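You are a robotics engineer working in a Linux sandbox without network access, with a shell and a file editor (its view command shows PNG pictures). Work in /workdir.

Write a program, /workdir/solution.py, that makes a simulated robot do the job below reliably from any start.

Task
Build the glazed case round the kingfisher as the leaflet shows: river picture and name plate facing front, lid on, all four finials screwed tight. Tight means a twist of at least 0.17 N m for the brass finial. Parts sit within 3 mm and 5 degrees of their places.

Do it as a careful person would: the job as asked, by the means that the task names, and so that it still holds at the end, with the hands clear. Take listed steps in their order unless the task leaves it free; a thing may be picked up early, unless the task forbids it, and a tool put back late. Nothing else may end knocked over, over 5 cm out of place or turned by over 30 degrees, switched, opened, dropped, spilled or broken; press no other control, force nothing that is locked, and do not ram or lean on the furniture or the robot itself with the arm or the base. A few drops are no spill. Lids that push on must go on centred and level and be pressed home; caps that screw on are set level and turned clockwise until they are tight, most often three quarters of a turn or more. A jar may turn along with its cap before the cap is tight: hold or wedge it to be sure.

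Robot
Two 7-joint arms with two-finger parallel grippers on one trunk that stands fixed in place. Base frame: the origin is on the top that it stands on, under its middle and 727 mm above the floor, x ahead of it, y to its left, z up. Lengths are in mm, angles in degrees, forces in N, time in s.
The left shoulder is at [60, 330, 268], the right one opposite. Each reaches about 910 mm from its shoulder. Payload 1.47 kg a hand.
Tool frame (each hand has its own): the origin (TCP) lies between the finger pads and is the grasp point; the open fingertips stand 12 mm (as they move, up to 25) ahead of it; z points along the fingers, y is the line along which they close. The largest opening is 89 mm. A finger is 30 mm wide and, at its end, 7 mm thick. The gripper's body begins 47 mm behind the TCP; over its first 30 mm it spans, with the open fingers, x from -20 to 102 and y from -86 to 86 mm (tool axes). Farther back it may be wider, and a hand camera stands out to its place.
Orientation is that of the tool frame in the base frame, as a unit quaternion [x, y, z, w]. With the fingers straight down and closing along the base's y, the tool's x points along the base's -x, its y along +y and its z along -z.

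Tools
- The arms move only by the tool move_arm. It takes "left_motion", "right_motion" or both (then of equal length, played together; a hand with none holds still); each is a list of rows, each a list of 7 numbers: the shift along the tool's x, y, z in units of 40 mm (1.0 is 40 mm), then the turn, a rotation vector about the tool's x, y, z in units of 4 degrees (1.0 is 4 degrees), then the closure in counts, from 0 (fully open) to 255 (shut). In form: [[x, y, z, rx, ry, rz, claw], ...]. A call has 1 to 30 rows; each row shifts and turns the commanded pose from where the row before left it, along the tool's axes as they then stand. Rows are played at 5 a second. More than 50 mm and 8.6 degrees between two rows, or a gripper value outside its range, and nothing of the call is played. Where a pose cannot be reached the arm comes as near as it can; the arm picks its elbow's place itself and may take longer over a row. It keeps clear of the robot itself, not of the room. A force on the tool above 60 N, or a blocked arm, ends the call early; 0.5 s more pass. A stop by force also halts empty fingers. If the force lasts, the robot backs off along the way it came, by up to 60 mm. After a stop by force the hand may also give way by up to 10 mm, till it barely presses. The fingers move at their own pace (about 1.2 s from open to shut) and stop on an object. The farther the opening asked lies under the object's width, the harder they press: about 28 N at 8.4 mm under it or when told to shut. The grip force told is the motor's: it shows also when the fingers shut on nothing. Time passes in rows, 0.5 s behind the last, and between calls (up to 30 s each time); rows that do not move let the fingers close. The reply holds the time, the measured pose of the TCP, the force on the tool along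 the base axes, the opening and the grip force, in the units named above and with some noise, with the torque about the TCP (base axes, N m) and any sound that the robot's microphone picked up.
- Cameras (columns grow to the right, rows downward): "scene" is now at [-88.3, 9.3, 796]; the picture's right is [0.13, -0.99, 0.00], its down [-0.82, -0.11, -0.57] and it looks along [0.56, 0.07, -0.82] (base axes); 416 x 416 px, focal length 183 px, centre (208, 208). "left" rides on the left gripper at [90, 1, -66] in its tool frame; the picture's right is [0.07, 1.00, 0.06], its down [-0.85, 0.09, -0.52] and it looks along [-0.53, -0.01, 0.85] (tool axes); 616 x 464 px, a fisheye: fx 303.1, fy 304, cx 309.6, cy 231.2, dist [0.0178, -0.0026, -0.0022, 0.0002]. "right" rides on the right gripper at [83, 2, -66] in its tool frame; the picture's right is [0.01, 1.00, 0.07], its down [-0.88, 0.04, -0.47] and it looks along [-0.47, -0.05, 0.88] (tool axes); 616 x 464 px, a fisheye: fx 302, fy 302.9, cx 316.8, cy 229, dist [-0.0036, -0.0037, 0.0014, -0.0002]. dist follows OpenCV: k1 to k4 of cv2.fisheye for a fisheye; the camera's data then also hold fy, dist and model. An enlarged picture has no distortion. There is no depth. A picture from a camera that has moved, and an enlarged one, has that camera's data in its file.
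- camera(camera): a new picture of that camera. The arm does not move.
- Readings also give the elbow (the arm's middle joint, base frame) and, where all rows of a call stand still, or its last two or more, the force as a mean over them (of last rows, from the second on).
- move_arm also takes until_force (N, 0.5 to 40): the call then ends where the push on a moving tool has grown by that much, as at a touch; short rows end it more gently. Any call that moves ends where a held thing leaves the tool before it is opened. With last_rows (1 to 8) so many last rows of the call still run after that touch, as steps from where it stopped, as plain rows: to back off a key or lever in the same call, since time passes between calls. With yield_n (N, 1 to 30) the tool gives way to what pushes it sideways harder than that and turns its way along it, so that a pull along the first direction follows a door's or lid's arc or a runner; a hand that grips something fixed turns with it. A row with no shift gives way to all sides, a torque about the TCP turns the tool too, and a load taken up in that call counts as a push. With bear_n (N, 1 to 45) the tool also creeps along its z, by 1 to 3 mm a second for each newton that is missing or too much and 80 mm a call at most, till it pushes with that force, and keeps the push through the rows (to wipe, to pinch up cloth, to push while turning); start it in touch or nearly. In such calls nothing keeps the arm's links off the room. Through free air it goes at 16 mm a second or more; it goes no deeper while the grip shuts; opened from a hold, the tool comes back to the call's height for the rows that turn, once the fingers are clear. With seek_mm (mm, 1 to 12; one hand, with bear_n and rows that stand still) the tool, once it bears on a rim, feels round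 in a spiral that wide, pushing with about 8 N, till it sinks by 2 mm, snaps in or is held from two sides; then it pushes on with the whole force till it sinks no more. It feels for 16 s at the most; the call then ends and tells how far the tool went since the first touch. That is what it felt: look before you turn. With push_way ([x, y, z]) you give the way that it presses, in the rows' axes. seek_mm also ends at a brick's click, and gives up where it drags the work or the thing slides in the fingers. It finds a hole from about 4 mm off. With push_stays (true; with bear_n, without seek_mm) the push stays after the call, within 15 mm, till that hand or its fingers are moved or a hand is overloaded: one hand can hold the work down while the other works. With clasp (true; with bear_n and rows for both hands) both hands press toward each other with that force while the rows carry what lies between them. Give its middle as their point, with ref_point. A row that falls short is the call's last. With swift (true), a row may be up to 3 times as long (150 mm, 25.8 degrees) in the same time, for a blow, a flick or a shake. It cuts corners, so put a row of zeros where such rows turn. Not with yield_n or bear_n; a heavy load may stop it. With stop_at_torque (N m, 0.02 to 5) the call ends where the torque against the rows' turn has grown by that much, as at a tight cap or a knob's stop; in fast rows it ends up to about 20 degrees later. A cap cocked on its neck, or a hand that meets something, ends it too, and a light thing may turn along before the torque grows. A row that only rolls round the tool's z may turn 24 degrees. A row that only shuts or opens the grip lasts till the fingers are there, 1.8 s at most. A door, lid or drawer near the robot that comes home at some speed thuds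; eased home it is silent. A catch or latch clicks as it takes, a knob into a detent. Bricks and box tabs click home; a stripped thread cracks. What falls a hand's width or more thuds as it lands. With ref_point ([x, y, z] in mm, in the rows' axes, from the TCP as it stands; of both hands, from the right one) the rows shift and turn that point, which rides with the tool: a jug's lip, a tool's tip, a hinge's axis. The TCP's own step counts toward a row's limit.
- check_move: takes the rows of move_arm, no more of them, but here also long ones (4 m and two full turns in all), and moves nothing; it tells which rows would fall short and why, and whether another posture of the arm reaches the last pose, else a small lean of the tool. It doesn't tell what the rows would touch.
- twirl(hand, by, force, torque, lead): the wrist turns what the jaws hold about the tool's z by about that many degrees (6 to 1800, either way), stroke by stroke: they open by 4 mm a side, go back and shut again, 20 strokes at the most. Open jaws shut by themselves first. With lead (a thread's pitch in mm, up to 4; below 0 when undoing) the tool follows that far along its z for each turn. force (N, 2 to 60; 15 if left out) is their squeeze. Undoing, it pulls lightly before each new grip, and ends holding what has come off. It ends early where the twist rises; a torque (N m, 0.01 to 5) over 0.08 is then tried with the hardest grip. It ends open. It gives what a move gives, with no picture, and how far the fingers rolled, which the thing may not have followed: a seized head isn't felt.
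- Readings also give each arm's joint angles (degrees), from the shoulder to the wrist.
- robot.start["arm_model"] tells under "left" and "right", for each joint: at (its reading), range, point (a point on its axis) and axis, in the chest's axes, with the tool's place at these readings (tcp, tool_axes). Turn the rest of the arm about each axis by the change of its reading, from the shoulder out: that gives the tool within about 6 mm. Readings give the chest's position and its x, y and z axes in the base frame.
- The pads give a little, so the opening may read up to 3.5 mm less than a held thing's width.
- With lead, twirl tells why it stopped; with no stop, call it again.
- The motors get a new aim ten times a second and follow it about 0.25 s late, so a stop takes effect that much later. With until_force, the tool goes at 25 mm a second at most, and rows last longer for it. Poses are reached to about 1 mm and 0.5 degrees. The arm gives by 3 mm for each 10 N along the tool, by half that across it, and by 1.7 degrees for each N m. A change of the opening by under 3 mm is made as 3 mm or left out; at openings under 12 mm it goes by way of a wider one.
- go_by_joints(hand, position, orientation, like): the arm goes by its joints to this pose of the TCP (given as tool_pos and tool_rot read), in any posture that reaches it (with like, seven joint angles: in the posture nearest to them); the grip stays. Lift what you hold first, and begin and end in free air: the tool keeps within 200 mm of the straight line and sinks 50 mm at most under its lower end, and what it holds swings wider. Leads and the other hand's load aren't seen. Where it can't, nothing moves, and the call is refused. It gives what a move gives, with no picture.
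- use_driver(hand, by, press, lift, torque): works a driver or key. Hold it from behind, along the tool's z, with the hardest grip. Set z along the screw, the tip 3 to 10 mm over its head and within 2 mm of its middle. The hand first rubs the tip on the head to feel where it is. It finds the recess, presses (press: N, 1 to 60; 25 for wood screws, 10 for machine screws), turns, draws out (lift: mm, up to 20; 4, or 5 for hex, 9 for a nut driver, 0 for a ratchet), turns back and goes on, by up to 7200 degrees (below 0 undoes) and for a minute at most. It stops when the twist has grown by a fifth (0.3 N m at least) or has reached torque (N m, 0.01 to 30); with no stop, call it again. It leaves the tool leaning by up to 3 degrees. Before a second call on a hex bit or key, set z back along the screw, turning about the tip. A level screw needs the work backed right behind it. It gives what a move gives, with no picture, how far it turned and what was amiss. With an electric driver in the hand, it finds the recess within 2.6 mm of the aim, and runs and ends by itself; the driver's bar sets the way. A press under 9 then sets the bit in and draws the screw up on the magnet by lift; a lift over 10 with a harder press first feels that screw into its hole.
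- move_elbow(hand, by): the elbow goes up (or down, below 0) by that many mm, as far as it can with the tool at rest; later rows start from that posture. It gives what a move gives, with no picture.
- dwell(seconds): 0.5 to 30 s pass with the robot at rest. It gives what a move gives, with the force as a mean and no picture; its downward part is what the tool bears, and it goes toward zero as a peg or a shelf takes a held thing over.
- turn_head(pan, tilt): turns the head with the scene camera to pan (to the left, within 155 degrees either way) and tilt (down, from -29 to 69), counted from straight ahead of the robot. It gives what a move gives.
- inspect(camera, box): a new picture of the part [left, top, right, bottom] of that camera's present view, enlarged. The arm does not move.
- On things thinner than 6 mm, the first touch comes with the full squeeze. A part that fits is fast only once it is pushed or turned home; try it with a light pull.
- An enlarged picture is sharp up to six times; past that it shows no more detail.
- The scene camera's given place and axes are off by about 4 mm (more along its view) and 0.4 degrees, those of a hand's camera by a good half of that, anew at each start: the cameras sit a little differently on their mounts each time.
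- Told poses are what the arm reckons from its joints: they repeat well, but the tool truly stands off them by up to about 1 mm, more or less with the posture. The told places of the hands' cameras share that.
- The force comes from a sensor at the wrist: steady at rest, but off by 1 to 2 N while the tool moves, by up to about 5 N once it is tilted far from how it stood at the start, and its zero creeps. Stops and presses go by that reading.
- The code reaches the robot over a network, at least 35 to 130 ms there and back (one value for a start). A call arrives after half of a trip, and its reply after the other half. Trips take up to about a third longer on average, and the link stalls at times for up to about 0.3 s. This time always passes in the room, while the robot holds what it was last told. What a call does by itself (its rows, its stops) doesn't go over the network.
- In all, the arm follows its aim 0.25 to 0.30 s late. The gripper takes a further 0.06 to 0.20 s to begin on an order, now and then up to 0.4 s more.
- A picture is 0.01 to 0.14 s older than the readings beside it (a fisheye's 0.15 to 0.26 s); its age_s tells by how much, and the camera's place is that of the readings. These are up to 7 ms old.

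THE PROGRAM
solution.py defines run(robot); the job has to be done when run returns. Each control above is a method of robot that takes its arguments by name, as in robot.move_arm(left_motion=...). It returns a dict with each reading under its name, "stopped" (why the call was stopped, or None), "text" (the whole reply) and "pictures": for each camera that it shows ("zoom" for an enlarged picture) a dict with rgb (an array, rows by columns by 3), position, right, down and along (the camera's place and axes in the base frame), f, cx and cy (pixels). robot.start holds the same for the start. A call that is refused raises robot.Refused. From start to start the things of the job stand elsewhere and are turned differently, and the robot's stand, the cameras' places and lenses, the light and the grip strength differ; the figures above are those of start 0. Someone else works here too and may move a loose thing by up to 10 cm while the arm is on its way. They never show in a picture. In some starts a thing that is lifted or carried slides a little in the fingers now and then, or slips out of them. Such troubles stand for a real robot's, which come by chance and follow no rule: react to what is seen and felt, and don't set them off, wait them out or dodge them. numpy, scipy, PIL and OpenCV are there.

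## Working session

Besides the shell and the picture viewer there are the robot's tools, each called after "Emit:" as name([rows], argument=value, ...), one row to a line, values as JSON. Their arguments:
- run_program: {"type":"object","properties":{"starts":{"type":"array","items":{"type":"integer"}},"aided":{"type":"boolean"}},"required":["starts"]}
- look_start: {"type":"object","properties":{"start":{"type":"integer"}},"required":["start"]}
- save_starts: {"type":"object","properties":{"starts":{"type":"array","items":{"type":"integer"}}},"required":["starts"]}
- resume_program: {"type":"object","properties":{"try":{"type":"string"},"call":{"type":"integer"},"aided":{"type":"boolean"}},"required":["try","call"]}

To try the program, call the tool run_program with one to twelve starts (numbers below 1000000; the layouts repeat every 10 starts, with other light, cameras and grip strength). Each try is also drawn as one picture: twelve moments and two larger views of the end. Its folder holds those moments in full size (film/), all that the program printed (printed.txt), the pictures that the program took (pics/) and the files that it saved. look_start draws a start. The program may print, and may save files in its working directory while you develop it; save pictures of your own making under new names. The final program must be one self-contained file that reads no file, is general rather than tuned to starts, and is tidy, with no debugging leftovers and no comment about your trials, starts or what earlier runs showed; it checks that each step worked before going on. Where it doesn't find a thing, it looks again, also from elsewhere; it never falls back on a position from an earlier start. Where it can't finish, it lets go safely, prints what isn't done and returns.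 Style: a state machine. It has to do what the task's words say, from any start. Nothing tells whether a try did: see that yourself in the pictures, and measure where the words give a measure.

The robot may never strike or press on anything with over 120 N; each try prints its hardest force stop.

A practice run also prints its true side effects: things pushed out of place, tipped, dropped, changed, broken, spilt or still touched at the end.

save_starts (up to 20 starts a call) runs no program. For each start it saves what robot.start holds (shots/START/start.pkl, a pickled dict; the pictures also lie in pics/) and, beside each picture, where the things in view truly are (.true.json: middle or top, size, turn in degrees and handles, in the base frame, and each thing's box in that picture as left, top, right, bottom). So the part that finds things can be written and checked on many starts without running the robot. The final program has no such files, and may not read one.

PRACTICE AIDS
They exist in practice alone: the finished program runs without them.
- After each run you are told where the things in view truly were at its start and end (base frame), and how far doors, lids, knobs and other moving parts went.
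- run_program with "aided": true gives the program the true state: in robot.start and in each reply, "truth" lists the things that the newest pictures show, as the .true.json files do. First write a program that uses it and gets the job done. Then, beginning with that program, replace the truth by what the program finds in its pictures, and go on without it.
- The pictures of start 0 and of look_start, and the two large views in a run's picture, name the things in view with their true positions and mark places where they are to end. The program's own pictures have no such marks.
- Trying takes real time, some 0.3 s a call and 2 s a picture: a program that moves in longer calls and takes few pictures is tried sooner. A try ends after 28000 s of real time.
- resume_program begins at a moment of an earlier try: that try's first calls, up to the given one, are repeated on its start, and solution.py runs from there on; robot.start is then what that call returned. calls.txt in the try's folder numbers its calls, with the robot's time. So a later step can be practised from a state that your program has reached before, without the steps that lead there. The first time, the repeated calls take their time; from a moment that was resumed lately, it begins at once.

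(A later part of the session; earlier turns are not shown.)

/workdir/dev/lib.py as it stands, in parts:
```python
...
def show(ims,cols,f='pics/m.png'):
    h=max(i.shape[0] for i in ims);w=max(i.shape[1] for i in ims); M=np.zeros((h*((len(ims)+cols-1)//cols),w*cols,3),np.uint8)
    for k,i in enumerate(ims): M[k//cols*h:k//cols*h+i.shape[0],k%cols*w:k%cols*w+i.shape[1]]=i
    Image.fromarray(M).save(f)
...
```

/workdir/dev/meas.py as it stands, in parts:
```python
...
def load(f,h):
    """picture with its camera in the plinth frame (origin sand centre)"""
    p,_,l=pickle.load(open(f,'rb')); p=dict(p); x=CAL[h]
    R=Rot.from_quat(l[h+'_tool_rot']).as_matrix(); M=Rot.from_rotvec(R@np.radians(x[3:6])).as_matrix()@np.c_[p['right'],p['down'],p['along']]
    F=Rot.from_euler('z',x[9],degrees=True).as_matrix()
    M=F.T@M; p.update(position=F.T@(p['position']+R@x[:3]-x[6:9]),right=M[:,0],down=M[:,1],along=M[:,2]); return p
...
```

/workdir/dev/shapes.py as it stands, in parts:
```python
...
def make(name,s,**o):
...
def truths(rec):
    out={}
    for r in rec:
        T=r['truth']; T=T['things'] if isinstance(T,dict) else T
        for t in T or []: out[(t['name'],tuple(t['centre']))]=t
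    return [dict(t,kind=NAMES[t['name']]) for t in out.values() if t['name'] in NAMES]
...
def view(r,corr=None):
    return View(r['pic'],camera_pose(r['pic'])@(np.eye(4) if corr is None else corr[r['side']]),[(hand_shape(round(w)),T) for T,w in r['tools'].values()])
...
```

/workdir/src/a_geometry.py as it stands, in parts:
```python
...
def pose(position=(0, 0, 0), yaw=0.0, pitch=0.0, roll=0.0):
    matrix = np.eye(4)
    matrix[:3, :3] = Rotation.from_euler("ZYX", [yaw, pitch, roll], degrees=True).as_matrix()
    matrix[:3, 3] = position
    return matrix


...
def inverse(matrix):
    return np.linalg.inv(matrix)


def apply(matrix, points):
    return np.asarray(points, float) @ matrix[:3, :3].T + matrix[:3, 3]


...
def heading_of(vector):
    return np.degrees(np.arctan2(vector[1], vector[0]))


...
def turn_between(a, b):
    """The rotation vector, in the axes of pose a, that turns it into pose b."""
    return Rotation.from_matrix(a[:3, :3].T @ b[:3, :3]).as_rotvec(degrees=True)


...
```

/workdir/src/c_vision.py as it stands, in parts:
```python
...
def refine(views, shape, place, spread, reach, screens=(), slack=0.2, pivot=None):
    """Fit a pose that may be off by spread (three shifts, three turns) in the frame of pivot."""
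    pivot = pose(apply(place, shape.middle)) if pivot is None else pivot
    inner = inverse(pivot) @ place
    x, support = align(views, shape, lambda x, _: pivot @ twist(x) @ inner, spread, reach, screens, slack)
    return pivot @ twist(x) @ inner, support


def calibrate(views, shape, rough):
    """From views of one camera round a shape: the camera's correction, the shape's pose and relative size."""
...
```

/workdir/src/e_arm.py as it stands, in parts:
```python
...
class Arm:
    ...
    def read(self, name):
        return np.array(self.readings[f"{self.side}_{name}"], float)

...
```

```bash
cd /workdir && ls && ls src dev && cat src/a_geometry.py
```

```text
dev
lay.py
mont.py
pics
runs
shots
solution.py
src
start0
dev:
arm.py
base.py
cal0.py
cal10.pkl
cal7.pkl
e1.py
e2.py
e3.py
e4.py
e5.py
e6.py
e7.py
kin.py
lib.py
m1.py
m2.py
m3.py
m4.py
m5.py
m6.py
m7.py
m8.py
meas.py
shapes.py
t.py

src:
a_geometry.py
c_vision.py
e_arm.py
"""Build the glazed case round the kingfisher.

Every part has a solid model whose edges are fitted to pictures of the hand cameras. One hand
fetches a part and holds it over its place, the other looks on from the side, and the part is
lowered by touch. Lengths are in mm, angles in degrees, poses are 4 x 4 matrices in the base frame.
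"""
import itertools
from dataclasses import dataclass, field
from functools import cached_property, lru_cache

import cv2
import numpy as np
from scipy.optimize import least_squares
from scipy.spatial import ConvexHull
from scipy.spatial.transform import Rotation

# ---------------------------------------------------------------------------------- geometry

UP = np.array([0.0, 0.0, 1.0])


def pose(position=(0, 0, 0), yaw=0.0, pitch=0.0, roll=0.0):
    matrix = np.eye(4)
    matrix[:3, :3] = Rotation.from_euler("ZYX", [yaw, pitch, roll], degrees=True).as_matrix()
    matrix[:3, 3] = position
    return matrix


def twist(step):
    """The pose of a shift (first three numbers) and a rotation vector (last three)."""
    matrix = np.eye(4)
    matrix[:3, :3] = cv2.Rodrigues(np.radians(np.asarray(step[3:6], float)))[0]
    matrix[:3, 3] = step[:3]
    return matrix


def fingers_down(position, heading, lean=0.0):
    """A tool pose with the camera's side toward heading; the fingers lean that way by lean."""
    return pose(position, heading, -lean, 180)


def inverse(matrix):
    return np.linalg.inv(matrix)


def apply(matrix, points):
    return np.asarray(points, float) @ matrix[:3, :3].T + matrix[:3, 3]


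def shifted(matrix, shift):
    moved = matrix.copy()
    moved[:3, 3] += shift
    return moved


def at_height(matrix, z):
    return shifted(matrix, UP * (z - matrix[2, 3]))


def heading_of(vector):
    return np.degrees(np.arctan2(vector[1], vector[0]))


def direction(heading):
    return np.array([np.cos(np.radians(heading)), np.sin(np.radians(heading)), 0.0])


def length(vectors):
    return np.linalg.norm(vectors, axis=-1)


def unit(vectors):
    return vectors / np.maximum(length(vectors), 1e-9)[..., None]


def turn_between(a, b):
    """The rotation vector, in the axes of pose a, that turns it into pose b."""
    return Rotation.from_matrix(a[:3, :3].T @ b[:3, :3]).as_rotvec(degrees=True)


def tilt_of(matrix):
    return np.degrees(np.arccos(np.clip(matrix[2, 2], -1, 1)))


def box(half_x, half_y, bottom, top, at=(0, 0)):
    corners = itertools.product((-half_x, half_x), (-half_y, half_y), (bottom, top))
    return np.array(list(corners), float) + (*at, 0)


def lathe(*profile, at=(0, 0), sides=24):
    """The corners of a round solid, from (radius, height) pairs."""
    ring = np.array([direction(360 * k / sides) for k in range(sides)])
    return np.vstack([ring * radius + (*at, z) for radius, z in profile])


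def egg(centre, half, pitch=0.0):
    ball = lathe(*[direction(a)[:2] for a in range(-80, 81, 20)], sides=18)
    return apply(pose(centre, 0, pitch), ball * half)


def hull_edges(hull, spacing=3.0):
    """Samples of a convex solid's edges: rows of point, tangent and the two faces' normals."""
    rows = []
    for face, (corners, neighbours) in enumerate(zip(hull.simplices, hull.neighbors)):
        for opposite, other in enumerate(neighbours):
            normals = hull.equations[[face, other], :3]
            if other > face and normals[0] @ normals[1] < 0.9999:
                a, b = hull.points[np.delete(corners, opposite)]
                count = int(np.ceil(length(b - a) / spacing))
                rows += [[a + (b - a) * (k + 0.5) / count, b - a, *normals] for k in range(count)]
    rows = np.array(rows)
    rows[:, 1] = unit(rows[:, 1])
    return rows


def hull_planes(hull):
    return np.unique(hull.equations.round(5), axis=0)


def hull_skin(hull, spacing=6.0):
    """Points all over a convex solid's faces."""
    points = []
    for a, b, c in hull.points[hull.simplices]:
        count = int(np.ceil(max(length(b - a), length(c - a), length(c - b)) / spacing))
        u, v = np.triu_indices(count + 1)
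        points.append(a + np.outer(v - u, b - a) / count + np.outer(u, c - a) / count)
    points = np.vstack([hull.points] + points)
    return points[np.unique((2 * points / spacing).round(), axis=0, return_index=True)[1]]


def outside(planes, points):
    """How far the points lie outside each of the planes."""
    return points @ planes[:, :3].T + planes[:, 3]


class Shape:
    """A union of convex solids, with holes cut in; blurs are solids with no crisp outline."""

    def __init__(self, solids, cuts=(), blurs=(), scale=1.0, clear=False):
        self.solids, self.cuts, self.blurs = (
            [ConvexHull(np.asarray(points) * scale) for points in group] for group in (solids, cuts, blurs))
        self.clear = clear
        self.planes = [hull_planes(hull) for hull in self.solids + self.blurs]
        self.corners = np.vstack([hull.points for hull in self.solids + self.blurs])
        self.low, self.high = self.corners.min(0), self.corners.max(0)
        self.middle = (self.low + self.high) / 2

    @cached_property
    def skin(self):
        return np.vstack([hull_skin(hull) for hull in self.solids + self.blurs])

    @cached_property
    def edges(self):
        edges = np.vstack([hull_edges(hull) for hull in self.solids])
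        for cut in self.cuts:
            edges = edges[outside(hull_planes(cut), edges[:, 0]).max(1) > 0.01]
        for cut, planes in itertools.product(self.cuts, self.planes):
            rim = hull_edges(cut)
            gaps = outside(planes, rim[:, 0])
            rim[:, 2] = rim[:, 3] = planes[gaps.argmax(1), :3]
            on_one_face = (gaps.max(1) < 0.01) & ((gaps > -0.01).sum(1) == 1)
            edges = np.vstack([edges, rim[on_one_face]])
        return edges[self.gap(edges[:, 0]) > -0.05]

    def gap(self, points):
        """About how far the points lie from the shape; below zero inside it."""
        return np.min([outside(planes, points).max(1) for planes in self.planes], axis=0)

    def hides(self, points, eye, grow=-0.1):
        """Which of the points the shape, grown by so much, hides from the eye."""
        hidden = np.zeros(len(points), bool)
        for planes in self.planes:
            start, end = outside(planes, points) - grow, outside(planes, eye) - grow
            if not self.clear and end.max() > 0:
                crossing = start / np.where(start == end, 1e-9, start - end)
                enter = np.where(start > end, crossing, 0).max(1)
                leave = np.where(start < end, crossing, 1).min(1)
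                hidden |= np.maximum(enter, 0) < np.minimum(leave, 1)
        return hidden

    def outline(self, eye):
        """Points and tangents of the edges that show from the eye."""
        facing = ((eye - self.edges[:, :1]) * self.edges[:, 2:]).sum(2) > 0
        bend = (self.edges[:, 2] * self.edges[:, 3]).sum(1)
        crisp = (bend < 0.75) | (bend > 0.9999)
        edges = self.edges[(facing[:, 0] != facing[:, 1]) | (facing[:, 0] & crisp)]
        edges = edges[~self.hides(edges[:, 0], eye)]
        return edges[:, 0], edges[:, 1]
```

```bash
cd /workdir && cat src/c_vision.py
```

```text
# ---------------------------------------------------------------------------------- pictures

class View:
    """An enlarged picture, with its camera's pose and the (shape, pose) of what stands in its way."""

    def __init__(self, picture, camera, screens=()):
        self.camera, self.screens = camera, list(screens)
        self.focal = picture["f"]
        self.centre = np.array([picture["cx"], picture["cy"]])
        self.image = cv2.GaussianBlur((np.asarray(picture["rgb"], np.float32) / 255) ** 0.7, (0, 0), 0.9)
        self.size = np.array(self.image.shape[1::-1])
        self.slopes = [cv2.Sobel(self.image, -1, *order, scale=1 / 8) for order in ((1, 0), (0, 1))]
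        self.grain = max(3 * np.median(length(self.slopes[0][::4, ::4])), 0.004)

    @property
    def eye(self):
        return self.camera[:3, 3]

    def project(self, points):
        local = (points - self.eye) @ self.camera[:3, :3]
        return self.centre + self.focal * local[..., :2] / np.maximum(local[..., 2:], 1.0)

    def covers(self, pixels):
        return ((pixels > 3) & (pixels < self.size - 4)).all(-1)

    def colours(self, points):
        """The colours at those of the points that lie in the picture."""
        pixels = self.project(points)
        columns, rows = pixels[self.covers(pixels)].round().astype(int).T
        return self.image[rows, columns]

    def shows(self, points, screens=()):
        """Which points lie in the picture and behind neither a hand nor a (shape, pose) of screens."""
        shown = self.covers(self.project(points))
        for shape, place in self.screens + list(screens):
            back = inverse(place)
            shown[shown] = ~shape.hides(apply(back, points[shown]), apply(back, self.eye), 0.6)
        return shown


def sample(image, pixels):
    return cv2.remap(image, pixels.astype(np.float32), None, cv2.INTER_LINEAR)


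class Track:
    """The edges that a picture shows near the outline that a shape is expected to have in it."""

    PEAKS = 6

    def __init__(self, view, shape, place, reach, screens):
        self.view = view
        points, tangents = shape.outline(apply(inverse(place), view.eye))
        world = apply(place, points)
        pixels = view.project(world)
        along = view.project(apply(place, points + tangents)) - pixels
        zoom = view.focal / np.maximum((world - view.eye) @ view.camera[:3, 2], 1.0)
        keep = view.shows(world, screens) & (length(along) > 0.15 * zoom)
        self.points, self.pixels, self.zoom = points[keep], pixels[keep], zoom[keep]
        along = unit(along[keep])
        self.normals = along[:, ::-1] * (-1, 1)
        self.offsets = self.weights = np.zeros((0, self.PEAKS))
        if keep.any():
            self.scan(along, int(np.clip(reach * np.median(self.zoom), self.PEAKS, 90)))

    def scan(self, along, span):
        """Keep the strongest edges across the outline: their offsets in mm, and weights up to 1."""
        steps = np.arange(-span, span + 1)
        normals, along = self.normals[:, None], along[:, None]
        lines = self.pixels[:, None] + steps[:, None] * normals
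        dx, dy = (sum(sample(slope, lines + k * along) for k in (-2, 0, 2)) / 3 for slope in self.view.slopes)
        across = length(dx * normals[..., :1] + dy * normals[..., 1:])
        askew = length(dx * along[..., :1] + dy * along[..., 1:])[:, 1:-1]
        before, here, after = across[:, :-2], across[:, 1:-1], across[:, 2:]
        peak = (here > before) & (here >= after)
        between = peak * (after - before) / np.maximum(4 * here - 2 * before - 2 * after, 1e-9)
        weights = peak * here ** 2 / (here ** 2 + 6 * askew ** 2 + 1e-12) * here / (here + self.view.grain)
        weights *= here > 0.5 * self.view.grain
        best = np.argsort(-weights, axis=1)[:, :self.PEAKS]
        self.weights = np.take_along_axis(weights, best, 1)
        self.offsets = np.take_along_axis(steps[1:-1] + between, best, 1) / self.zoom[:, None]

    def motion(self, place):
        """How far, in mm, each piece of the outline moves sideways when the shape goes to place."""
        return ((self.view.project(apply(place, self.points)) - self.pixels) * self.normals).sum(1) / self.zoom


def align(views, shape, model, spread, reach, screens=(), slack=0.2):
    """Find the numbers x for which the shape, at model(x, view), lies on the edges of all views.

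    spread tells how far each number may be from zero, slack how far the true thing may differ
    from its shape. Returns x and the share of the outline that was found in the pictures.
    """
    spread = np.asarray(spread, float)
    x, support = np.zeros(len(spread)), 0.0
    guesses = np.random.default_rng(0).uniform(-1, 1, (600, len(x)))
    for span in (reach, 1.0 + slack):
        tracks = [Track(view, shape, model(x * spread, view), span, screens) for view in views]
        offsets = np.vstack([track.offsets for track in tracks])
        weights = np.vstack([track.weights for track in tracks])
        if len(offsets) < 12:
            return x * spread, 0.0
        sharpest = np.hypot(slack, 0.6 / np.concatenate([track.zoom for track in tracks]))[:, None]
        jacobian = np.transpose([
            np.concatenate([track.motion(model((x + step) * spread, track.view)) for track in tracks]) / 0.01
            for step in 0.01 * np.eye(len(x))])

        def settle(step, blur):
            while True:
                width = np.hypot(blur, sharpest)
                misses = offsets - (jacobian @ step)[:, None]
                pull = weights * np.exp(-0.5 * (misses / width) ** 2)
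                if blur < 0.01:
                    return np.minimum(pull.max(1) / 0.6, 1).mean(), step
                pull /= (pull.sum(1, keepdims=True) + 0.2) * (2 * width) ** 2
                stiffness = jacobian.T * pull.sum(1) @ jacobian + np.eye(len(x))
                step = step + np.linalg.solve(stiffness, jacobian.T @ (pull * misses).sum(1) - x - step)
                blur *= 0.75

        results = [settle(np.zeros(len(x)), blur) for blur in (span / 2, 0.3)]
        if span > 2:
            few = slice(None, None, 1 + len(offsets) // 250)
            misses = offsets[few] - (guesses @ jacobian[few].T)[..., None]
            scores = (weights[few] / (1 + (5 * misses / span) ** 2)).max(2).sum(1)
            results += [settle(guesses[k], span / 5) for k in np.argsort(-scores)[:4]]
        support, step = max(results, key=lambda result: result[0] - 0.005 * length(x + result[1]) ** 2)
        x = x + step
    return x * spread, support


def refine(views, shape, place, spread, reach, screens=(), slack=0.2, pivot=None):
    """Fit a pose that may be off by spread (three shifts, three turns) in the frame of pivot."""
    pivot = pose(apply(place, shape.middle)) if pivot is None else pivot
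    inner = inverse(pivot) @ place
    x, support = align(views, shape, lambda x, _: pivot @ twist(x) @ inner, spread, reach, screens, slack)
    return pivot @ twist(x) @ inner, support


def calibrate(views, shape, rough):
    """From views of one camera round a shape: the camera's correction, the shape's pose and relative size."""
    spread = np.array([2, 2, 4, 0.3, 0.3, 0.3, 10, 10, 10, 0.15, 0.15, 3, 0.03])
    fits = [(view, *refine([view], shape, rough, (7, 7, 12, 0.5, 0.5, 2), 10)) for view in views]
    fits = [(view, inverse(view.camera) @ place @ pose(shape.middle)) for view, place, support in fits if support > 0.6]
    if len(fits) < 4:
        return None

    def misses(x):
        rows, x = [x], x * spread
        middle = rough @ twist(x[6:12]) @ pose(shape.middle * (1 + x[12]))
        for view, seen in fits:
            expected = inverse(view.camera @ twist(x[:6])) @ middle
            rows += [(expected[:3, 3] - seen[:3, 3] * (1 + x[12])) / 0.4, turn_between(seen, expected) / 0.08]
        return np.concatenate(rows)

    x = least_squares(misses, np.zeros(len(spread)), loss="soft_l1", f_scale=2).x * spread
    return twist(x[:6]), rough @ twist(x[6:12]), 1 + x[12]
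```

```bash
cd /workdir && cat src/e_arm.py
```

```text
# ---------------------------------------------------------------------------------- the robot

WIDEST = 88.9


class Setback(Exception):
    """A step did not work."""


@lru_cache(maxsize=None)
def hand_shape(opening):
    """The gripper and its camera in the tool frame."""
    pad = opening / 2
    tip = np.sqrt(55 ** 2 - (pad - 9) ** 2) - 30.4

    def slab(*rows):
        return np.array([(sign * x, y, z) for x, ys, z in rows for y in ys for sign in (-1, 1)])

    finger = [
        slab((12, (pad, pad + 7), tip), (15, (pad, pad + 7), tip - 3), (15, (pad, pad + 7), tip - 43)),
        slab((9, (pad, pad + 13), tip - 7), (9, (pad, pad + 13), tip - 43)),
        slab((17, (pad + 5, pad + 19), tip - 39), (17, (12,), -76), (13, (pad + 35,), tip - 58),
             (13, (59 + 0.3 * opening,), -70), (13, (50,), -100)),
    ]
    body = [
        slab((20, (-30, 30), -47), (25, (-50, 50), -77), (38, (-52, 52), -100), (38, (-52, 52), -150)),
        box(14, 25, -120, -85, (-43, 0)),
        box(18, 15, -85, -48, (86, 1)),
        box(37, 15, -150, -85, (67, 1)),
        lathe((45, -150), (45, -250), sides=8),
    ]
    return Shape(finger + [solid * (1, -1, 1) for solid in finger] + body)


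def camera_pose(picture):
    matrix = pose(picture["position"])
    axes = np.column_stack([picture["right"], picture["down"], picture["along"]])
    matrix[:3, :3] = Rotation.from_matrix(axes).as_matrix()
    return matrix


def numbers(values):
    return [float(value) for value in values]


class Chain:
    """The joints of one arm."""

    FREE = [0, 1, 3, 4, 5, 6]
    STRAIGHTEST = 40

    def __init__(self, model, chest):
        self.zero, self.range = np.array(model["at"]), np.array(model["range"])
        self.points, self.axes = np.array(model["point"]) + chest, unit(np.array(model["axis"]))
        self.tool = pose(np.array(model["tcp"]) + chest)
        self.tool[:3, :3] = np.transpose(model["tool_axes"])
        self.shoulder = self.points[0]

    def forward(self, joints):
        """The tool's pose, and a point and the axis of each joint."""
        turn, shift, points, axes = np.eye(3), np.zeros(3), [], []
        for point, axis, angle in zip(self.points, self.axes, np.radians(joints - self.zero)):
            points.append(turn @ point + shift)
            axes.append(turn @ axis)
            turn = turn @ cv2.Rodrigues(axis * angle)[0]
            shift = points[-1] - turn @ point
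        moved = np.eye(4)
        moved[:3, :3], moved[:3, 3] = turn, shift
        return moved @ self.tool, np.array(points), np.array(axes)

    def solve(self, target, margin=3.0):
        """Joint angles, elbow up and off their limits, that reach the target; or None."""
        joints = np.array([heading_of(target[:3, 3] - self.shoulder) * self.axes[0, 2], 10, 0, 100, 0, 70, 0])
        tool, _, axes = self.forward(joints)
        x, wanted = tool[:3, 1], target[:3, 1]
        joints[6] = np.degrees(np.arctan2(np.cross(x, wanted) @ axes[6], x @ wanted))
        for _ in range(30):
            tool, points, axes = self.forward(joints)
            miss = np.r_[target[:3, 3] - tool[:3, 3], 200 * cv2.Rodrigues(target[:3, :3] @ tool[:3, :3].T)[0][:, 0]]
            if length(miss) < 0.3:
                joints = (joints + 177) % 360 - 177
                inside = (joints > self.range[:, 0] + margin) & (joints < self.range[:, 1] - margin)
                return joints if inside.all() and joints[3] > self.STRAIGHTEST else None
            jacobian = np.r_[np.cross(axes, tool[:3, 3] - points).T, 200 * axes.T][:, self.FREE]
            step = jacobian.T @ np.linalg.solve(jacobian @ jacobian.T + 25 * np.eye(6), miss)
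            joints[self.FREE] += np.degrees(step) * min(1, 0.4 / np.abs(step).max())
        return None


class Arm:
    """One arm with its gripper and camera. aim is the pose that it was last told to take."""

    def __init__(self, robot, side, readings):
        self.robot, self.side, self.readings = robot, side, readings
        self.chain = Chain(readings["arm_model"][side], np.array(readings["chest position"]))
        picture = readings["pictures"][side]
        self.lens = picture["f"], np.array([picture["cx"], picture["cy"]]), np.array(picture["rgb"].shape[1::-1])
        self.mount = inverse(self.tool) @ camera_pose(picture)
        self.correction = np.eye(4)
        self.aim, self.opening = self.tool, WIDEST
        self.moved = False
        self.other = None

    def read(self, name):
        return np.array(self.readings[f"{self.side}_{name}"], float)

    @property
    def tool(self):
        matrix = pose(self.read("tool_pos"))
        matrix[:3, :3] = Rotation.from_quat(self.read("tool_rot")).as_matrix()
        return matrix

    @property
    def width(self):
        return float(self.read("width"))

    @property
    def holding(self):
        return self.opening == 0 and self.width > 1.0

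    def outward(self, point):
        """The heading from the shoulder to a point."""
        return heading_of(point - self.chain.shoulder)

    def call(self, control, **arguments):
        """Work a control; returns why it was stopped, or None."""
        held = self.holding
        try:
            reply = getattr(self.robot, control)(**arguments)
        except self.robot.Refused as refusal:
            raise Setback(f"{control} was refused: {refusal}") from refusal
        self.readings.update(reply)
        self.moved = control not in ("dwell", "inspect")
        if held and not self.holding and "left the tool" in reply["text"]:
            self.aim = self.tool
            raise Setback("the part slipped out of the fingers")
        return reply["stopped"]

    def play(self, rows, **options):
        claw = 255 * (1 - self.opening / WIDEST)
        return self.call("move_arm", **{f"{self.side}_motion": [numbers([*row, claw]) for row in rows]}, **options)

    def grip(self, opening):
        if opening != self.opening:
            self.opening = min(opening, WIDEST)
            self.play([np.zeros(6)])

    def glide(self, target, speed=150.0, touch=None):
        """Go straight to the target. With touch (N), returns whether something was met on the way."""
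        start = self.aim
        shift, turn = target[:3, 3] - start[:3, 3], turn_between(start, target)
        count = int(np.clip(np.ceil(max(5 * length(shift) / speed, length(turn) / 6)), 1, 30))
        rows = [np.r_[shift @ (start @ twist(np.r_[0, 0, 0, turn * k / count]))[:3, :3] / 40, turn / 4] / count
                for k in range(count)]
        stopped = self.play(rows, **({"until_force": touch} if touch else {}))
        if not stopped:
            self.aim = target
        elif touch and "as much as was asked" in stopped:
            share = np.clip((self.tool[:3, 3] - start[:3, 3]) @ shift / max(shift @ shift, 1e-6), 0, 1)
            self.aim = shifted(start @ twist(np.r_[0, 0, 0, turn * share]), shift * share)
        else:
            self.aim = self.tool
            raise Setback(stopped)
        if length(self.tool[:3, 3] - self.aim[:3, 3]) > 6:
            self.aim = self.tool
            raise Setback("the arm fell short")
        return bool(stopped)

    def trim(self, target):
        """Make up for the joints' friction till the tool stands right over the target."""
        for _ in range(4):
            miss = (target[:3, 3] - self.tool[:3, 3]) * (1, 1, 0)
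            if length(miss) < 0.3:
                return
            self.glide(shifted(self.aim, miss))

    def rise(self, height):
        if self.aim[2, 3] < height - 1:
            self.glide(at_height(self.aim, height))

    def swing(self, target):
        """Go through free air by the joints, so that the elbow stays up."""
        joints = self.chain.solve(target)
        if joints is None:
            raise Setback("a pose is out of reach")
        stopped = self.call("go_by_joints", hand=self.side, position=numbers(target[:3, 3]), like=numbers(joints),
                            orientation=numbers(Rotation.from_matrix(target[:3, :3]).as_quat()))
        self.aim = self.tool if stopped else target
        if stopped:
            raise Setback(stopped)

    def vantage(self, point, heading, slant, distance):
        """The tool pose from which the camera sees the point, slant off the vertical toward heading."""
        tool = fingers_down((0, 0, 0), heading, 22 - slant)
        eye = point + distance * pose(yaw=heading, pitch=slant)[:3, 2]
        return shifted(tool, eye - apply(tool, self.mount[:3, 3]))

    def orbit(self, point, count, slants, distances, floor):
        """So many poses that look at the point from as different sides as the arm can reach above floor."""
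        poses = [self.vantage(point, self.outward(point) + turn, slant, distance)
                 for turn in range(-150, 151, 30) for slant in slants for distance in distances]
        poses = [tool for tool in poses if tool[2, 3] > floor and self.chain.solve(tool) is not None]
        marks = np.array([apply(tool, [self.mount[:3, 3], (0, 0, -150), (0, 100, 0)]).ravel() for tool in poses])
        chosen = [0] if poses else []
        while 0 < len(chosen) < min(count, len(poses)):
            chosen.append(length(marks[:, None] - marks[chosen]).min(1).argmax())
        return [poses[k] for k in sorted(chosen, reverse=bool(self.read("joint angles")[6] < 0))]

    def look(self, points, margin=6.0):
        """An enlarged picture that takes in the points, and margin round them."""
        if self.moved:
            self.call("dwell", seconds=0.6)
        focal, centre, size = self.lens
        local = apply(inverse(self.tool @ self.mount), points)
        pixels = centre + focal * unit(local[:, :2]) * np.arctan2(length(local[:, :2]), local[:, 2])[:, None]
        rim = (focal * margin / length(local))[:, None]
        low, high = np.clip([(pixels - rim).min(0), (pixels + rim).max(0)], centre - 200, centre + (200, 170))
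        half = np.clip((high - low).max() / 2, 52, 170)
        middle = np.clip((low + high) / 2, half, size - half)
        self.call("inspect", camera=self.side, box=[int(edge) for edge in np.r_[middle - half, middle + half]])
        picture = self.readings["pictures"]["zoom"]
        hands = [(hand_shape(round(arm.width)), arm.tool) for arm in (self, self.other)]
        return View(picture, camera_pose(picture) @ self.correction, hands)
```

```bash
cd /workdir && cat dev/lib.py dev/shapes.py dev/m7.py dev/e7.py
```

```text
import sys,pickle,glob,time,os
import numpy as np, cv2
from PIL import Image
np.set_printoptions(precision=2,suppress=True,linewidth=170)
for f in sorted(glob.glob('/workdir/src/[a-y]_*.py')): exec(compile(open(f).read(),f,'exec'))
def overlay(v,items,screens=(),crop=None,size=500):
    im=np.clip(v.image*255,0,255).astype(np.uint8); P=[]
    for shape,place in items:
        t=Track(v,shape,place,1.5,screens)
        if len(t.points): P.append((t.pixels,t.normals,(t.weights*np.exp(-.5*(t.offsets/np.hypot(.2,.6/t.zoom)[:,None])**2)).max(1)))
    o=np.zeros(2);w=616
    if crop and P:
        A=np.vstack([p[0] for p in P]); w=int(min(616,(A.max(0)-A.min(0)).max()*1.15+20)); o=np.clip((A.max(0)+A.min(0))/2-w/2,0,616-w).astype(int)
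    o=o.astype(int);k=size/w; im=cv2.resize(im[o[1]:o[1]+w,o[0]:o[0]+w],(size,size),interpolation=cv2.INTER_CUBIC if k>1 else cv2.INTER_AREA)
    for px,n,g in P:
        for p,q in zip(px,g): cv2.circle(im,tuple(int(round(c*16)) for c in (p-o+.5)*k-.5),12,(0,255,0) if q>.3 else (255,0,255),-1,cv2.LINE_AA,4)
    return im
def show(ims,cols,f='pics/m.png'):
    h=max(i.shape[0] for i in ims);w=max(i.shape[1] for i in ims); M=np.zeros((h*((len(ims)+cols-1)//cols),w*cols,3),np.uint8)
    for k,i in enumerate(ims): M[k//cols*h:k//cols*h+i.shape[0],k%cols*w:k%cols*w+i.shape[1]]=i
    Image.fromarray(M).save(f)
CAL=pickle.load(open('/workdir/dev/cal7.pkl','rb'))
def old(f,h,cal=True):
    """exploration picture as a View in design units, plinth frame, z=0 on the tray"""
    p,_,l=pickle.load(open(f,'rb')); x=CAL[h]
    T=np.eye(4);T[:3,:3]=Rotation.from_quat(l[h+'_tool_rot']).as_matrix();T[:3,3]=l[h+'_tool_pos']
    C=np.eye(4);C[:3,:3]=np.c_[p['right'],p['down'],p['along']];C[:3,3]=p['position']
    if not cal: return View(p,C)
    C[:3,:3]=Rotation.from_rotvec(T[:3,:3]@np.radians(x[3:6])).as_matrix()@C[:3,:3]; C[:3,3]+=T[:3,:3]@x[:3]
    K=inverse(pose(x[6:9],x[9])); C=K@C;T=K@T
    for M in(C,T): M[:3,3]=M[:3,3]/.928+UP*38
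    return View(p,C)
RODS=[(85,52),(-85,52),(-85,-52),(85,-52)]
PAR={
'plinth':dict(a=108,b=80,y=-8,bot=8,top=37.4,sa=71,sb=45,r=3,tip=185.6,tr=2,ch=1.6,rec=11.9,sx=28.9,sy=3.3,so=-77.1),
'pillar':dict(a=11,h=135,g=2.35,d=7,r=3.7,fl=3.7),
'wide':dict(a=77.5,t=1.5,h=129),'narrow':dict(a=44.5,t=1.5,h=129),'backdrop':dict(a=77.5,t=1.5,h=129),
'plate':dict(a=28.1,t=2.5,h=29),
'lid':dict(a=100,b=67,h=7,wa=70,wb=41,r=4,kr=11.9,k0=17,k1=27,k2=31,kr2=9,k3=33),
'finial':dict(r=13,h=12,r2=6,z1=17,z2=20,tip=28),
'pebble':dict(r0=14,r1=17.3,r2=18,r3=16.5,r4=11,h=21.8),
'reed':dict(r=7.4,z1=19,r2=5.5,z2=23),
'bird':dict(r0=13,r1=10.3,hx=-17,hz=99,ha=15,hb=12.5,hc=12.5,bx=-54,bz=93.3,bw=3.3,b0=95,b1=103),
}
def make(name,s,**o):
    class p: pass
    p=p(); p.__dict__.update(PAR[name]); p.__dict__.update(o)
    if name=='plinth': return Shape([box(p.a,p.b,p.bot,p.top,(0,p.y)),box(p.sa,p.sb,p.top-.1,38)]+[lathe((p.r,33),(p.r,p.tip-p.ch),(p.tr,p.tip),at=r,sides=16) for r in RODS],
      [lathe((3.4,30),(3.4,38),at=(-42,-12)),lathe((4.4,30),(4.4,38),at=(54,22)),box(6.9,6.9,30,38,(12,0)),box(p.sx,p.sy,30,p.top,(0,p.so))]+[box(p.rec,p.rec,33,p.top,r) for r in RODS],scale=s)
    if name=='pillar':
        g=box((p.a-p.d)/2,p.g,0,p.h,((p.a+p.d)/2,0)); f=box((p.a-p.d)/2,p.fl,p.h-.005,p.h,((p.a+p.d)/2,0))
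        return Shape([box(p.a,p.a,0,p.h)],[lathe((p.r,0),(p.r,p.h))]+[apply(pose(yaw=90*k),c) for k in range(4) for c in (g*(1,1,.97),f)],scale=s)
    if name in('wide','narrow','backdrop','plate'): return Shape([box(p.a,p.t,0,p.h)],scale=s,clear=name in('wide','narrow'))
    if name=='lid': return Shape([box(p.a,p.b,0,p.h),lathe((7,p.k0-4),(p.kr,p.k0),(p.kr,p.k1),(p.kr2,p.k2),(3,p.k3))],[box(p.wa,p.wb,0,p.h)]+[lathe((p.r,0),(p.r,p.h),at=r) for r in RODS],scale=s)
    if name=='finial': return Shape([lathe((p.r,0),(p.r,p.h)),lathe((4,p.z1-3),(p.r2,p.z1),(p.r2*.95,p.z2),(.7,p.tip))],scale=s)
    if name=='pebble': return Shape([lathe((p.r0,0),(p.r1,3),(p.r2,8),(p.r3,14),(p.r4,19.5),(3,p.h)),lathe((1.7,-9),(3,-4),(3,0))],scale=s)
    if name=='reed': return Shape([lathe((p.r-.3,0),(p.r,3),(p.r,p.z1),(p.r2,p.z2)),lathe((2.2,-9),(4,-4),(4,0))],blurs=[lathe((5,23),(9,91),sides=8)],scale=s)
    if name=='bird': return Shape([lathe((p.r0,0),(p.r1,29.5)),box(6.2,6.2,-14,0),egg((p.hx,0,p.hz),(p.ha,p.hb,p.hc)),[(-29,p.bw,(p.b0+p.b1)/2),(-29,-p.bw,(p.b0+p.b1)/2),(-29,0,p.b0),(-29,0,p.b1),(p.bx,0,p.bz)]],blurs=[egg((0,0,57),(19,16,42),-22)],scale=s)
NAMES={'case plinth':'plinth','grooved pillar':'pillar','wide pane':'wide','narrow pane':'narrow','painted backdrop':'backdrop','kingfisher name plate':'plate','case lid':'lid','brass finial':'finial','river pebble':'pebble','reed tuft':'reed','kingfisher':'bird'}
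def truths(rec):
    out={}
    for r in rec:
        T=r['truth']; T=T['things'] if isinstance(T,dict) else T
        for t in T or []: out[(t['name'],tuple(t['centre']))]=t
    return [dict(t,kind=NAMES[t['name']]) for t in out.values() if t['name'] in NAMES]
def true_pose(t,shape): return pose(t['centre'],t['yaw'],0,-t['tilt'])@pose(-shape.middle)
def view(r,corr=None):
    return View(r['pic'],camera_pose(r['pic'])@(np.eye(4) if corr is None else corr[r['side']]),[(hand_shape(round(w)),T) for T,w in r['tools'].values()])
STARTS=[20,21,22,23,25,26,27,28,29]
exec(open('dev/lib.py').read()); exec(open('dev/shapes.py').read())
out={}
for st in STARTS:
    rec=pickle.load(open(f'runs/010_start{st}/rec.pkl','rb')); t=[t for t in truths(rec) if t['kind']=='plinth'][0]
    s=t['size'][0]/216; pl=make('plinth',s); P0=pose(t['centre'][:2]+[t['foot_top_z'][0]],t['yaw'])@pose((0,8*s,0))
    print(st,'true',P0[:3,3],t['yaw'],np.round(np.array(t['size'])/(216,160,185.6)*100,2)); out[st]={}
    for h in('left','right'):
        V=[view(r) for r in rec if r['tag']=='cal' and r['side']==h]; t0=time.time()
        C,P,k=calibrate(V,pl,P0)
        for v in V: v.camera=v.camera@C
        q=refine(V,make('plinth',s*k),P,[.01]*6,1)[1]
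        print('   ',h[0],C[:3,3],turn_between(pose(),C),P[:3,3],np.degrees(P[:2,2]),'%.2f %.4f %.2f %.1fs'%(heading_of(P[:,0]),s*k,q,time.time()-t0))
        out[st][h]=C; out[st]['P'+h]=P; out[st]['s'+h]=s*k
pickle.dump(out,open('dev/cal10.pkl','wb'))
import pickle,time
np.set_printoptions(precision=1,suppress=True,linewidth=170)
def run(robot):
    t0=time.time()
    rd=dict(robot.start); L,R=Arm(robot,'left',rd),Arm(robot,'right',rd); L.other,R.other=R,L
    T=rd['truth']; T=T['things'] if isinstance(T,dict) else T
    P=[t for t in T if t['name']=='case plinth'][0]; s=P['size'][0]/216
    K=pose(P['centre'][:2]+[P['foot_top_z'][0]],P['yaw'])@pose((0,8*s,0))
    rec=[]
    def keep(a,tag):
        rec.append(dict(tag=tag,side=a and a.side,pic=rd['pictures']['zoom'],tools={b.side:(b.tool,b.width) for b in(L,R)},truth=rd.get('truth')))
    def rest(a):
        p=a.chain.shoulder*(1,1,0)+(330,np.sign(a.chain.shoulder[1])*90,400); a.swing(fingers_down(p,a.outward(p)))
    sc=robot.start['pictures']['scene']; v=View(sc,camera_pose(sc)); u=v.project(np.array([480,40,0.])); L.call('inspect',camera='scene',box=[int(c) for c in np.r_[u-70,u+70]]); keep(None,'scene')
    for a in(L,R): a.rise(380)
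    for a in(L,R): rest(a)
    def orbit(a,tag,pts,lst):
        for k,T in enumerate(lst):
            try: a.swing(T)
            except Setback as e: print(tag,a.side,T[:3,3],e); continue
            a.look(pts); keep(a,tag)
            if tag=='cal' and k==2: a.moved=True; a.look(pts); keep(a,'again')
    for a,x in((L,265),(R,-280)):
        pts=apply(K,s*np.r_[box(108,80,0,38,(0,-8)),box(85,52,0,186)])
        orbit(a,'cal',pts,a.orbit(apply(K,(0,0,70)),7,(0,22,42),(250,400),225))
        pts=apply(K,s*np.r_[box(135,150,0,1,(x,50)),box(110,125,100,101,(x,50))])
        orbit(a,'survey',pts,a.orbit(apply(K,(x*s,50*s,40)),4,(22,),(370,),225))
        c=apply(K,(0,0,215)); h=min((P['yaw']+45+90*k for k in range(-4,4)),key=lambda h:abs(h-100*np.sign(a.chain.shoulder[1])))
        orbit(a,'watch',apply(K,box(85,52,120,300)),[a.vantage(c,h,80,385)])
        rest(a)
    pickle.dump(rec,open('rec.pkl','wb')); print('real',time.time()-t0,'sim',rd['time'])
```

```bash
cd /workdir && cat > dev/m7.py <<'EOF'
exec(open('dev/lib.py').read()); exec(open('dev/shapes.py').read())
out={}
for st in (20,21,26,29):
    rec=pickle.load(open(f'runs/011_start{st}/rec.pkl','rb')); t=[t for t in truths(rec) if t['kind']=='plinth'][0]
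    s=t['size'][0]/216; pl=make('plinth',s); P0=pose(t['centre'][:2]+[t['foot_top_z'][0]],t['yaw'])@pose((0,8*s,0))
    print(st,'true',P0[:3,3],t['yaw'],np.round(np.array(t['size'])/(216,160,185.6)*100,2)); out[st]={}
    for h in('left','right'):
        R=[r for r in rec if r['tag']=='cal' and r['side']==h]
        V=[view(r) for r in R]; t0=time.time()
        C,P,k=calibrate(V,pl,P0)
        for v in V: v.camera=v.camera@C
        sh=make('plinth',s*k)
        q=refine(V,sh,P,[.01]*6,1)[1]
        print('   ',h[0],C[:3,3],turn_between(pose(),C),P[:3,3],np.degrees(P[:2,2]),'%.2f %.4f %.2f %.1fs'%(heading_of(P[:,0]),s*k,q,time.time()-t0))
        out[st][h]=C; out[st]['P'+h]=P; out[st]['s'+h]=s*k
        for r in [R[2]]+[r for r in rec if r['tag'] in('again','watch') and r['side']==h]:
            Q,q=refine([view(r,out[st])],sh,P,(3,3,3,.5,.5,1),4); print('        ',r['tag'],(Q@pose(sh.middle))[:3,3]-(P@pose(sh.middle))[:3,3],turn_between(P,Q),round(q,2))
pickle.dump(out,open('dev/cal11.pkl','wb'))
EOF
python dev/m7.py
```

```text
20 true [518.69  34.94   1.  ] 58.0 [93.06 93.12 93.21]
    l [-0.44  0.5   4.23] [0.14 0.03 0.12] [518.37  35.28   2.57] [-0.03  0.06] 57.66 0.9313 0.83 0.7s
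         cal [-0.03  0.23  0.2 ] [-0.02 -0.05  0.03] 0.92
         again [-0.09  0.27  0.25] [-0.02 -0.05  0.03] 0.91
         watch [ 0.01  0.05 -0.35] [ 0.09 -0.04 -0.02] 0.86
    r [-0.43  2.11 -0.69] [0.01 0.17 0.11] [517.76  35.44   1.91] [ 0.05 -0.  ] 57.62 0.9343 0.73 0.6s
         cal [ 0.07 -0.05 -0.5 ] [-0.03  0.03 -0.08] 0.78
         again [ 0.07 -0.05 -0.5 ] [-0.03  0.04 -0.08] 0.78
         watch [ 0.56 -0.04 -0.3 ] [-0.01 -0.09  0.04] 0.76
21 true [446.39   1.12   3.  ] 37.0 [95.83 95.62 95.91]
    l [-1.26 -0.69 -3.18] [-0.25  0.15 -0.17] [447.36   1.     2.76] [-0.07  0.05] 36.91 0.9572 0.79 0.6s
         cal [ 0.14 -0.04 -0.03] [-0.02 -0.02  0.02] 0.85
         again [ 0.1  -0.05 -0.01] [-0.03 -0.01  0.02] 0.85
         watch [-0.17  0.13  0.05] [ 0.15 -0.05 -0.01] 0.83
    r [ 1.87  0.44 -0.06] [-0.09  0.01  0.1 ] [446.87   1.57   2.46] [-0.03  0.01] 36.90 0.9567 0.82 0.6s
         cal [-0.23  0.04  0.11] [0.01 0.   0.01] 0.88
         again [-0.23  0.02  0.13] [0.01 0.01 0.  ] 0.87
         watch [0.06 0.03 0.53] [-0.04 -0.03 -0.02] 0.84
26 true [437.32  -4.21   2.  ] 39.0 [93.06 93.12 93.21]
    l [-0.98  2.14 -2.46] [-0.21 -0.18 -0.07] [436.59  -3.75   3.43] [ 0.03 -0.05] 39.23 0.9272 0.71 0.7s
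         cal [ 0.22 -0.22  0.26] [-0.07 -0.    0.01] 0.78
         again [ 0.19 -0.2   0.31] [-0.07 -0.    0.01] 0.78
         watch [-0.19  0.04  0.55] [-0.02  0.08 -0.02] 0.77
    r [-0.68  1.51 -0.34] [-0.12  0.08  0.26] [437.9   -4.31   2.81] [-0.03  0.06] 39.38 0.9285 0.79 0.6s
         cal [0.03 0.23 0.13] [ 0.02 -0.02  0.02] 0.9
         again [0.12 0.23 0.15] [ 0.02 -0.01  0.01] 0.89
         watch [-0.45 -0.31 -0.07] [ 0.03  0.03 -0.01] 0.83
29 true [530.78 125.8    0.  ] 76.0 [93.06 93.12 93.21]
    l [-2.79 -1.2  -3.85] [-0.06 -0.31  0.16] [530.74 125.96  -0.2 ] [ 0.06 -0.03] 76.29 0.9300 0.80 0.7s
         cal [ 0.22 -0.32  0.27] [-0.02  0.05 -0.04] 0.87
         again [ 0.22 -0.3   0.3 ] [-0.02  0.04 -0.03] 0.87
         watch [-0.29  0.34 -1.13] [0.16 0.02 0.05] 0.89
    r [-0.29 -2.14  1.68] [-0.05  0.02  0.07] [530.13 125.01   0.65] [ 0.09 -0.02] 76.20 0.9268 0.82 0.6s
         cal [-0.28  0.15 -0.01] [-0.    0.02  0.01] 0.92
         again [-0.28  0.17 -0.04] [-0.    0.02  0.01] 0.92
```

```bash
cd /workdir && cat > dev/t.py <<'EOF'
exec(open('dev/lib.py').read()); exec(open('dev/shapes.py').read())
cal=pickle.load(open('dev/cal11.pkl','rb'))
st=21
rec=pickle.load(open(f'runs/011_start{st}/rec.pkl','rb')); s=(cal[st]['sleft']+cal[st]['sright'])/2
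ims=[]
for r in rec:
    if r['tag']=='survey': ims.append(np.asarray(r['pic']['rgb'])); 
ims=[cv2.resize(i,(480,480),interpolation=cv2.INTER_AREA) for i in ims]
show(ims,4)
for t in truths(rec): print(t['kind'],apply(inverse(cal[st]['Pleft']),t['centre'])/s,np.array(t['size'])/s,t['yaw'],t['tilt'])
EOF
python dev/t.py
```

```text
plinth [-0.68 -7.42 93.25] [216.31 159.88 186.01] 37.0 0
pillar [-185.68  -44.88   67.16] [ 21.94  21.94 134.8 ] 130.0 0
pillar [-233.76  -58.44   67.17] [ 21.94  21.94 134.8 ] -144.0 0
pillar [-199.65    6.12   67.24] [ 21.94  21.94 134.8 ] 124.0 0
pillar [-269.47  -12.01   67.25] [ 21.94  21.94 134.8 ] -15.0 0
backdrop [-249.7   169.17   69.58] [154.66   3.13 129.58] 37.0 3
narrow [-365.11   93.8    69.53] [ 88.82   3.13 129.58] 37.0 3
narrow [-364.96   13.96   69.42] [ 88.82   3.13 129.58] 37.0 3
wide [-210.67   94.11   69.45] [154.66   3.13 129.58] 37.0 3
bird [185.06 -69.79  65.9 ] [ 79.42  33.44 124.35] 37.0 0
reed [279.73 -69.    55.41] [ 17.76  17.76 100.32] -52.0 0
pebble [349.93 -69.42  19.84] [35.53 35.53 30.3 ] -162.0 0
plate [-360.65  -74.17   19.14] [56.43  5.22 29.26] -145.0 0
lid [270.02 130.43  24.33] [200.64 133.76  32.39] 37.0 0
finial [175.04  -4.72  13.75] [26.12 25.08 28.21] -129.0 0
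finial [214.55   0.9   13.74] [26.12 25.08 28.21] -34.0 0
```

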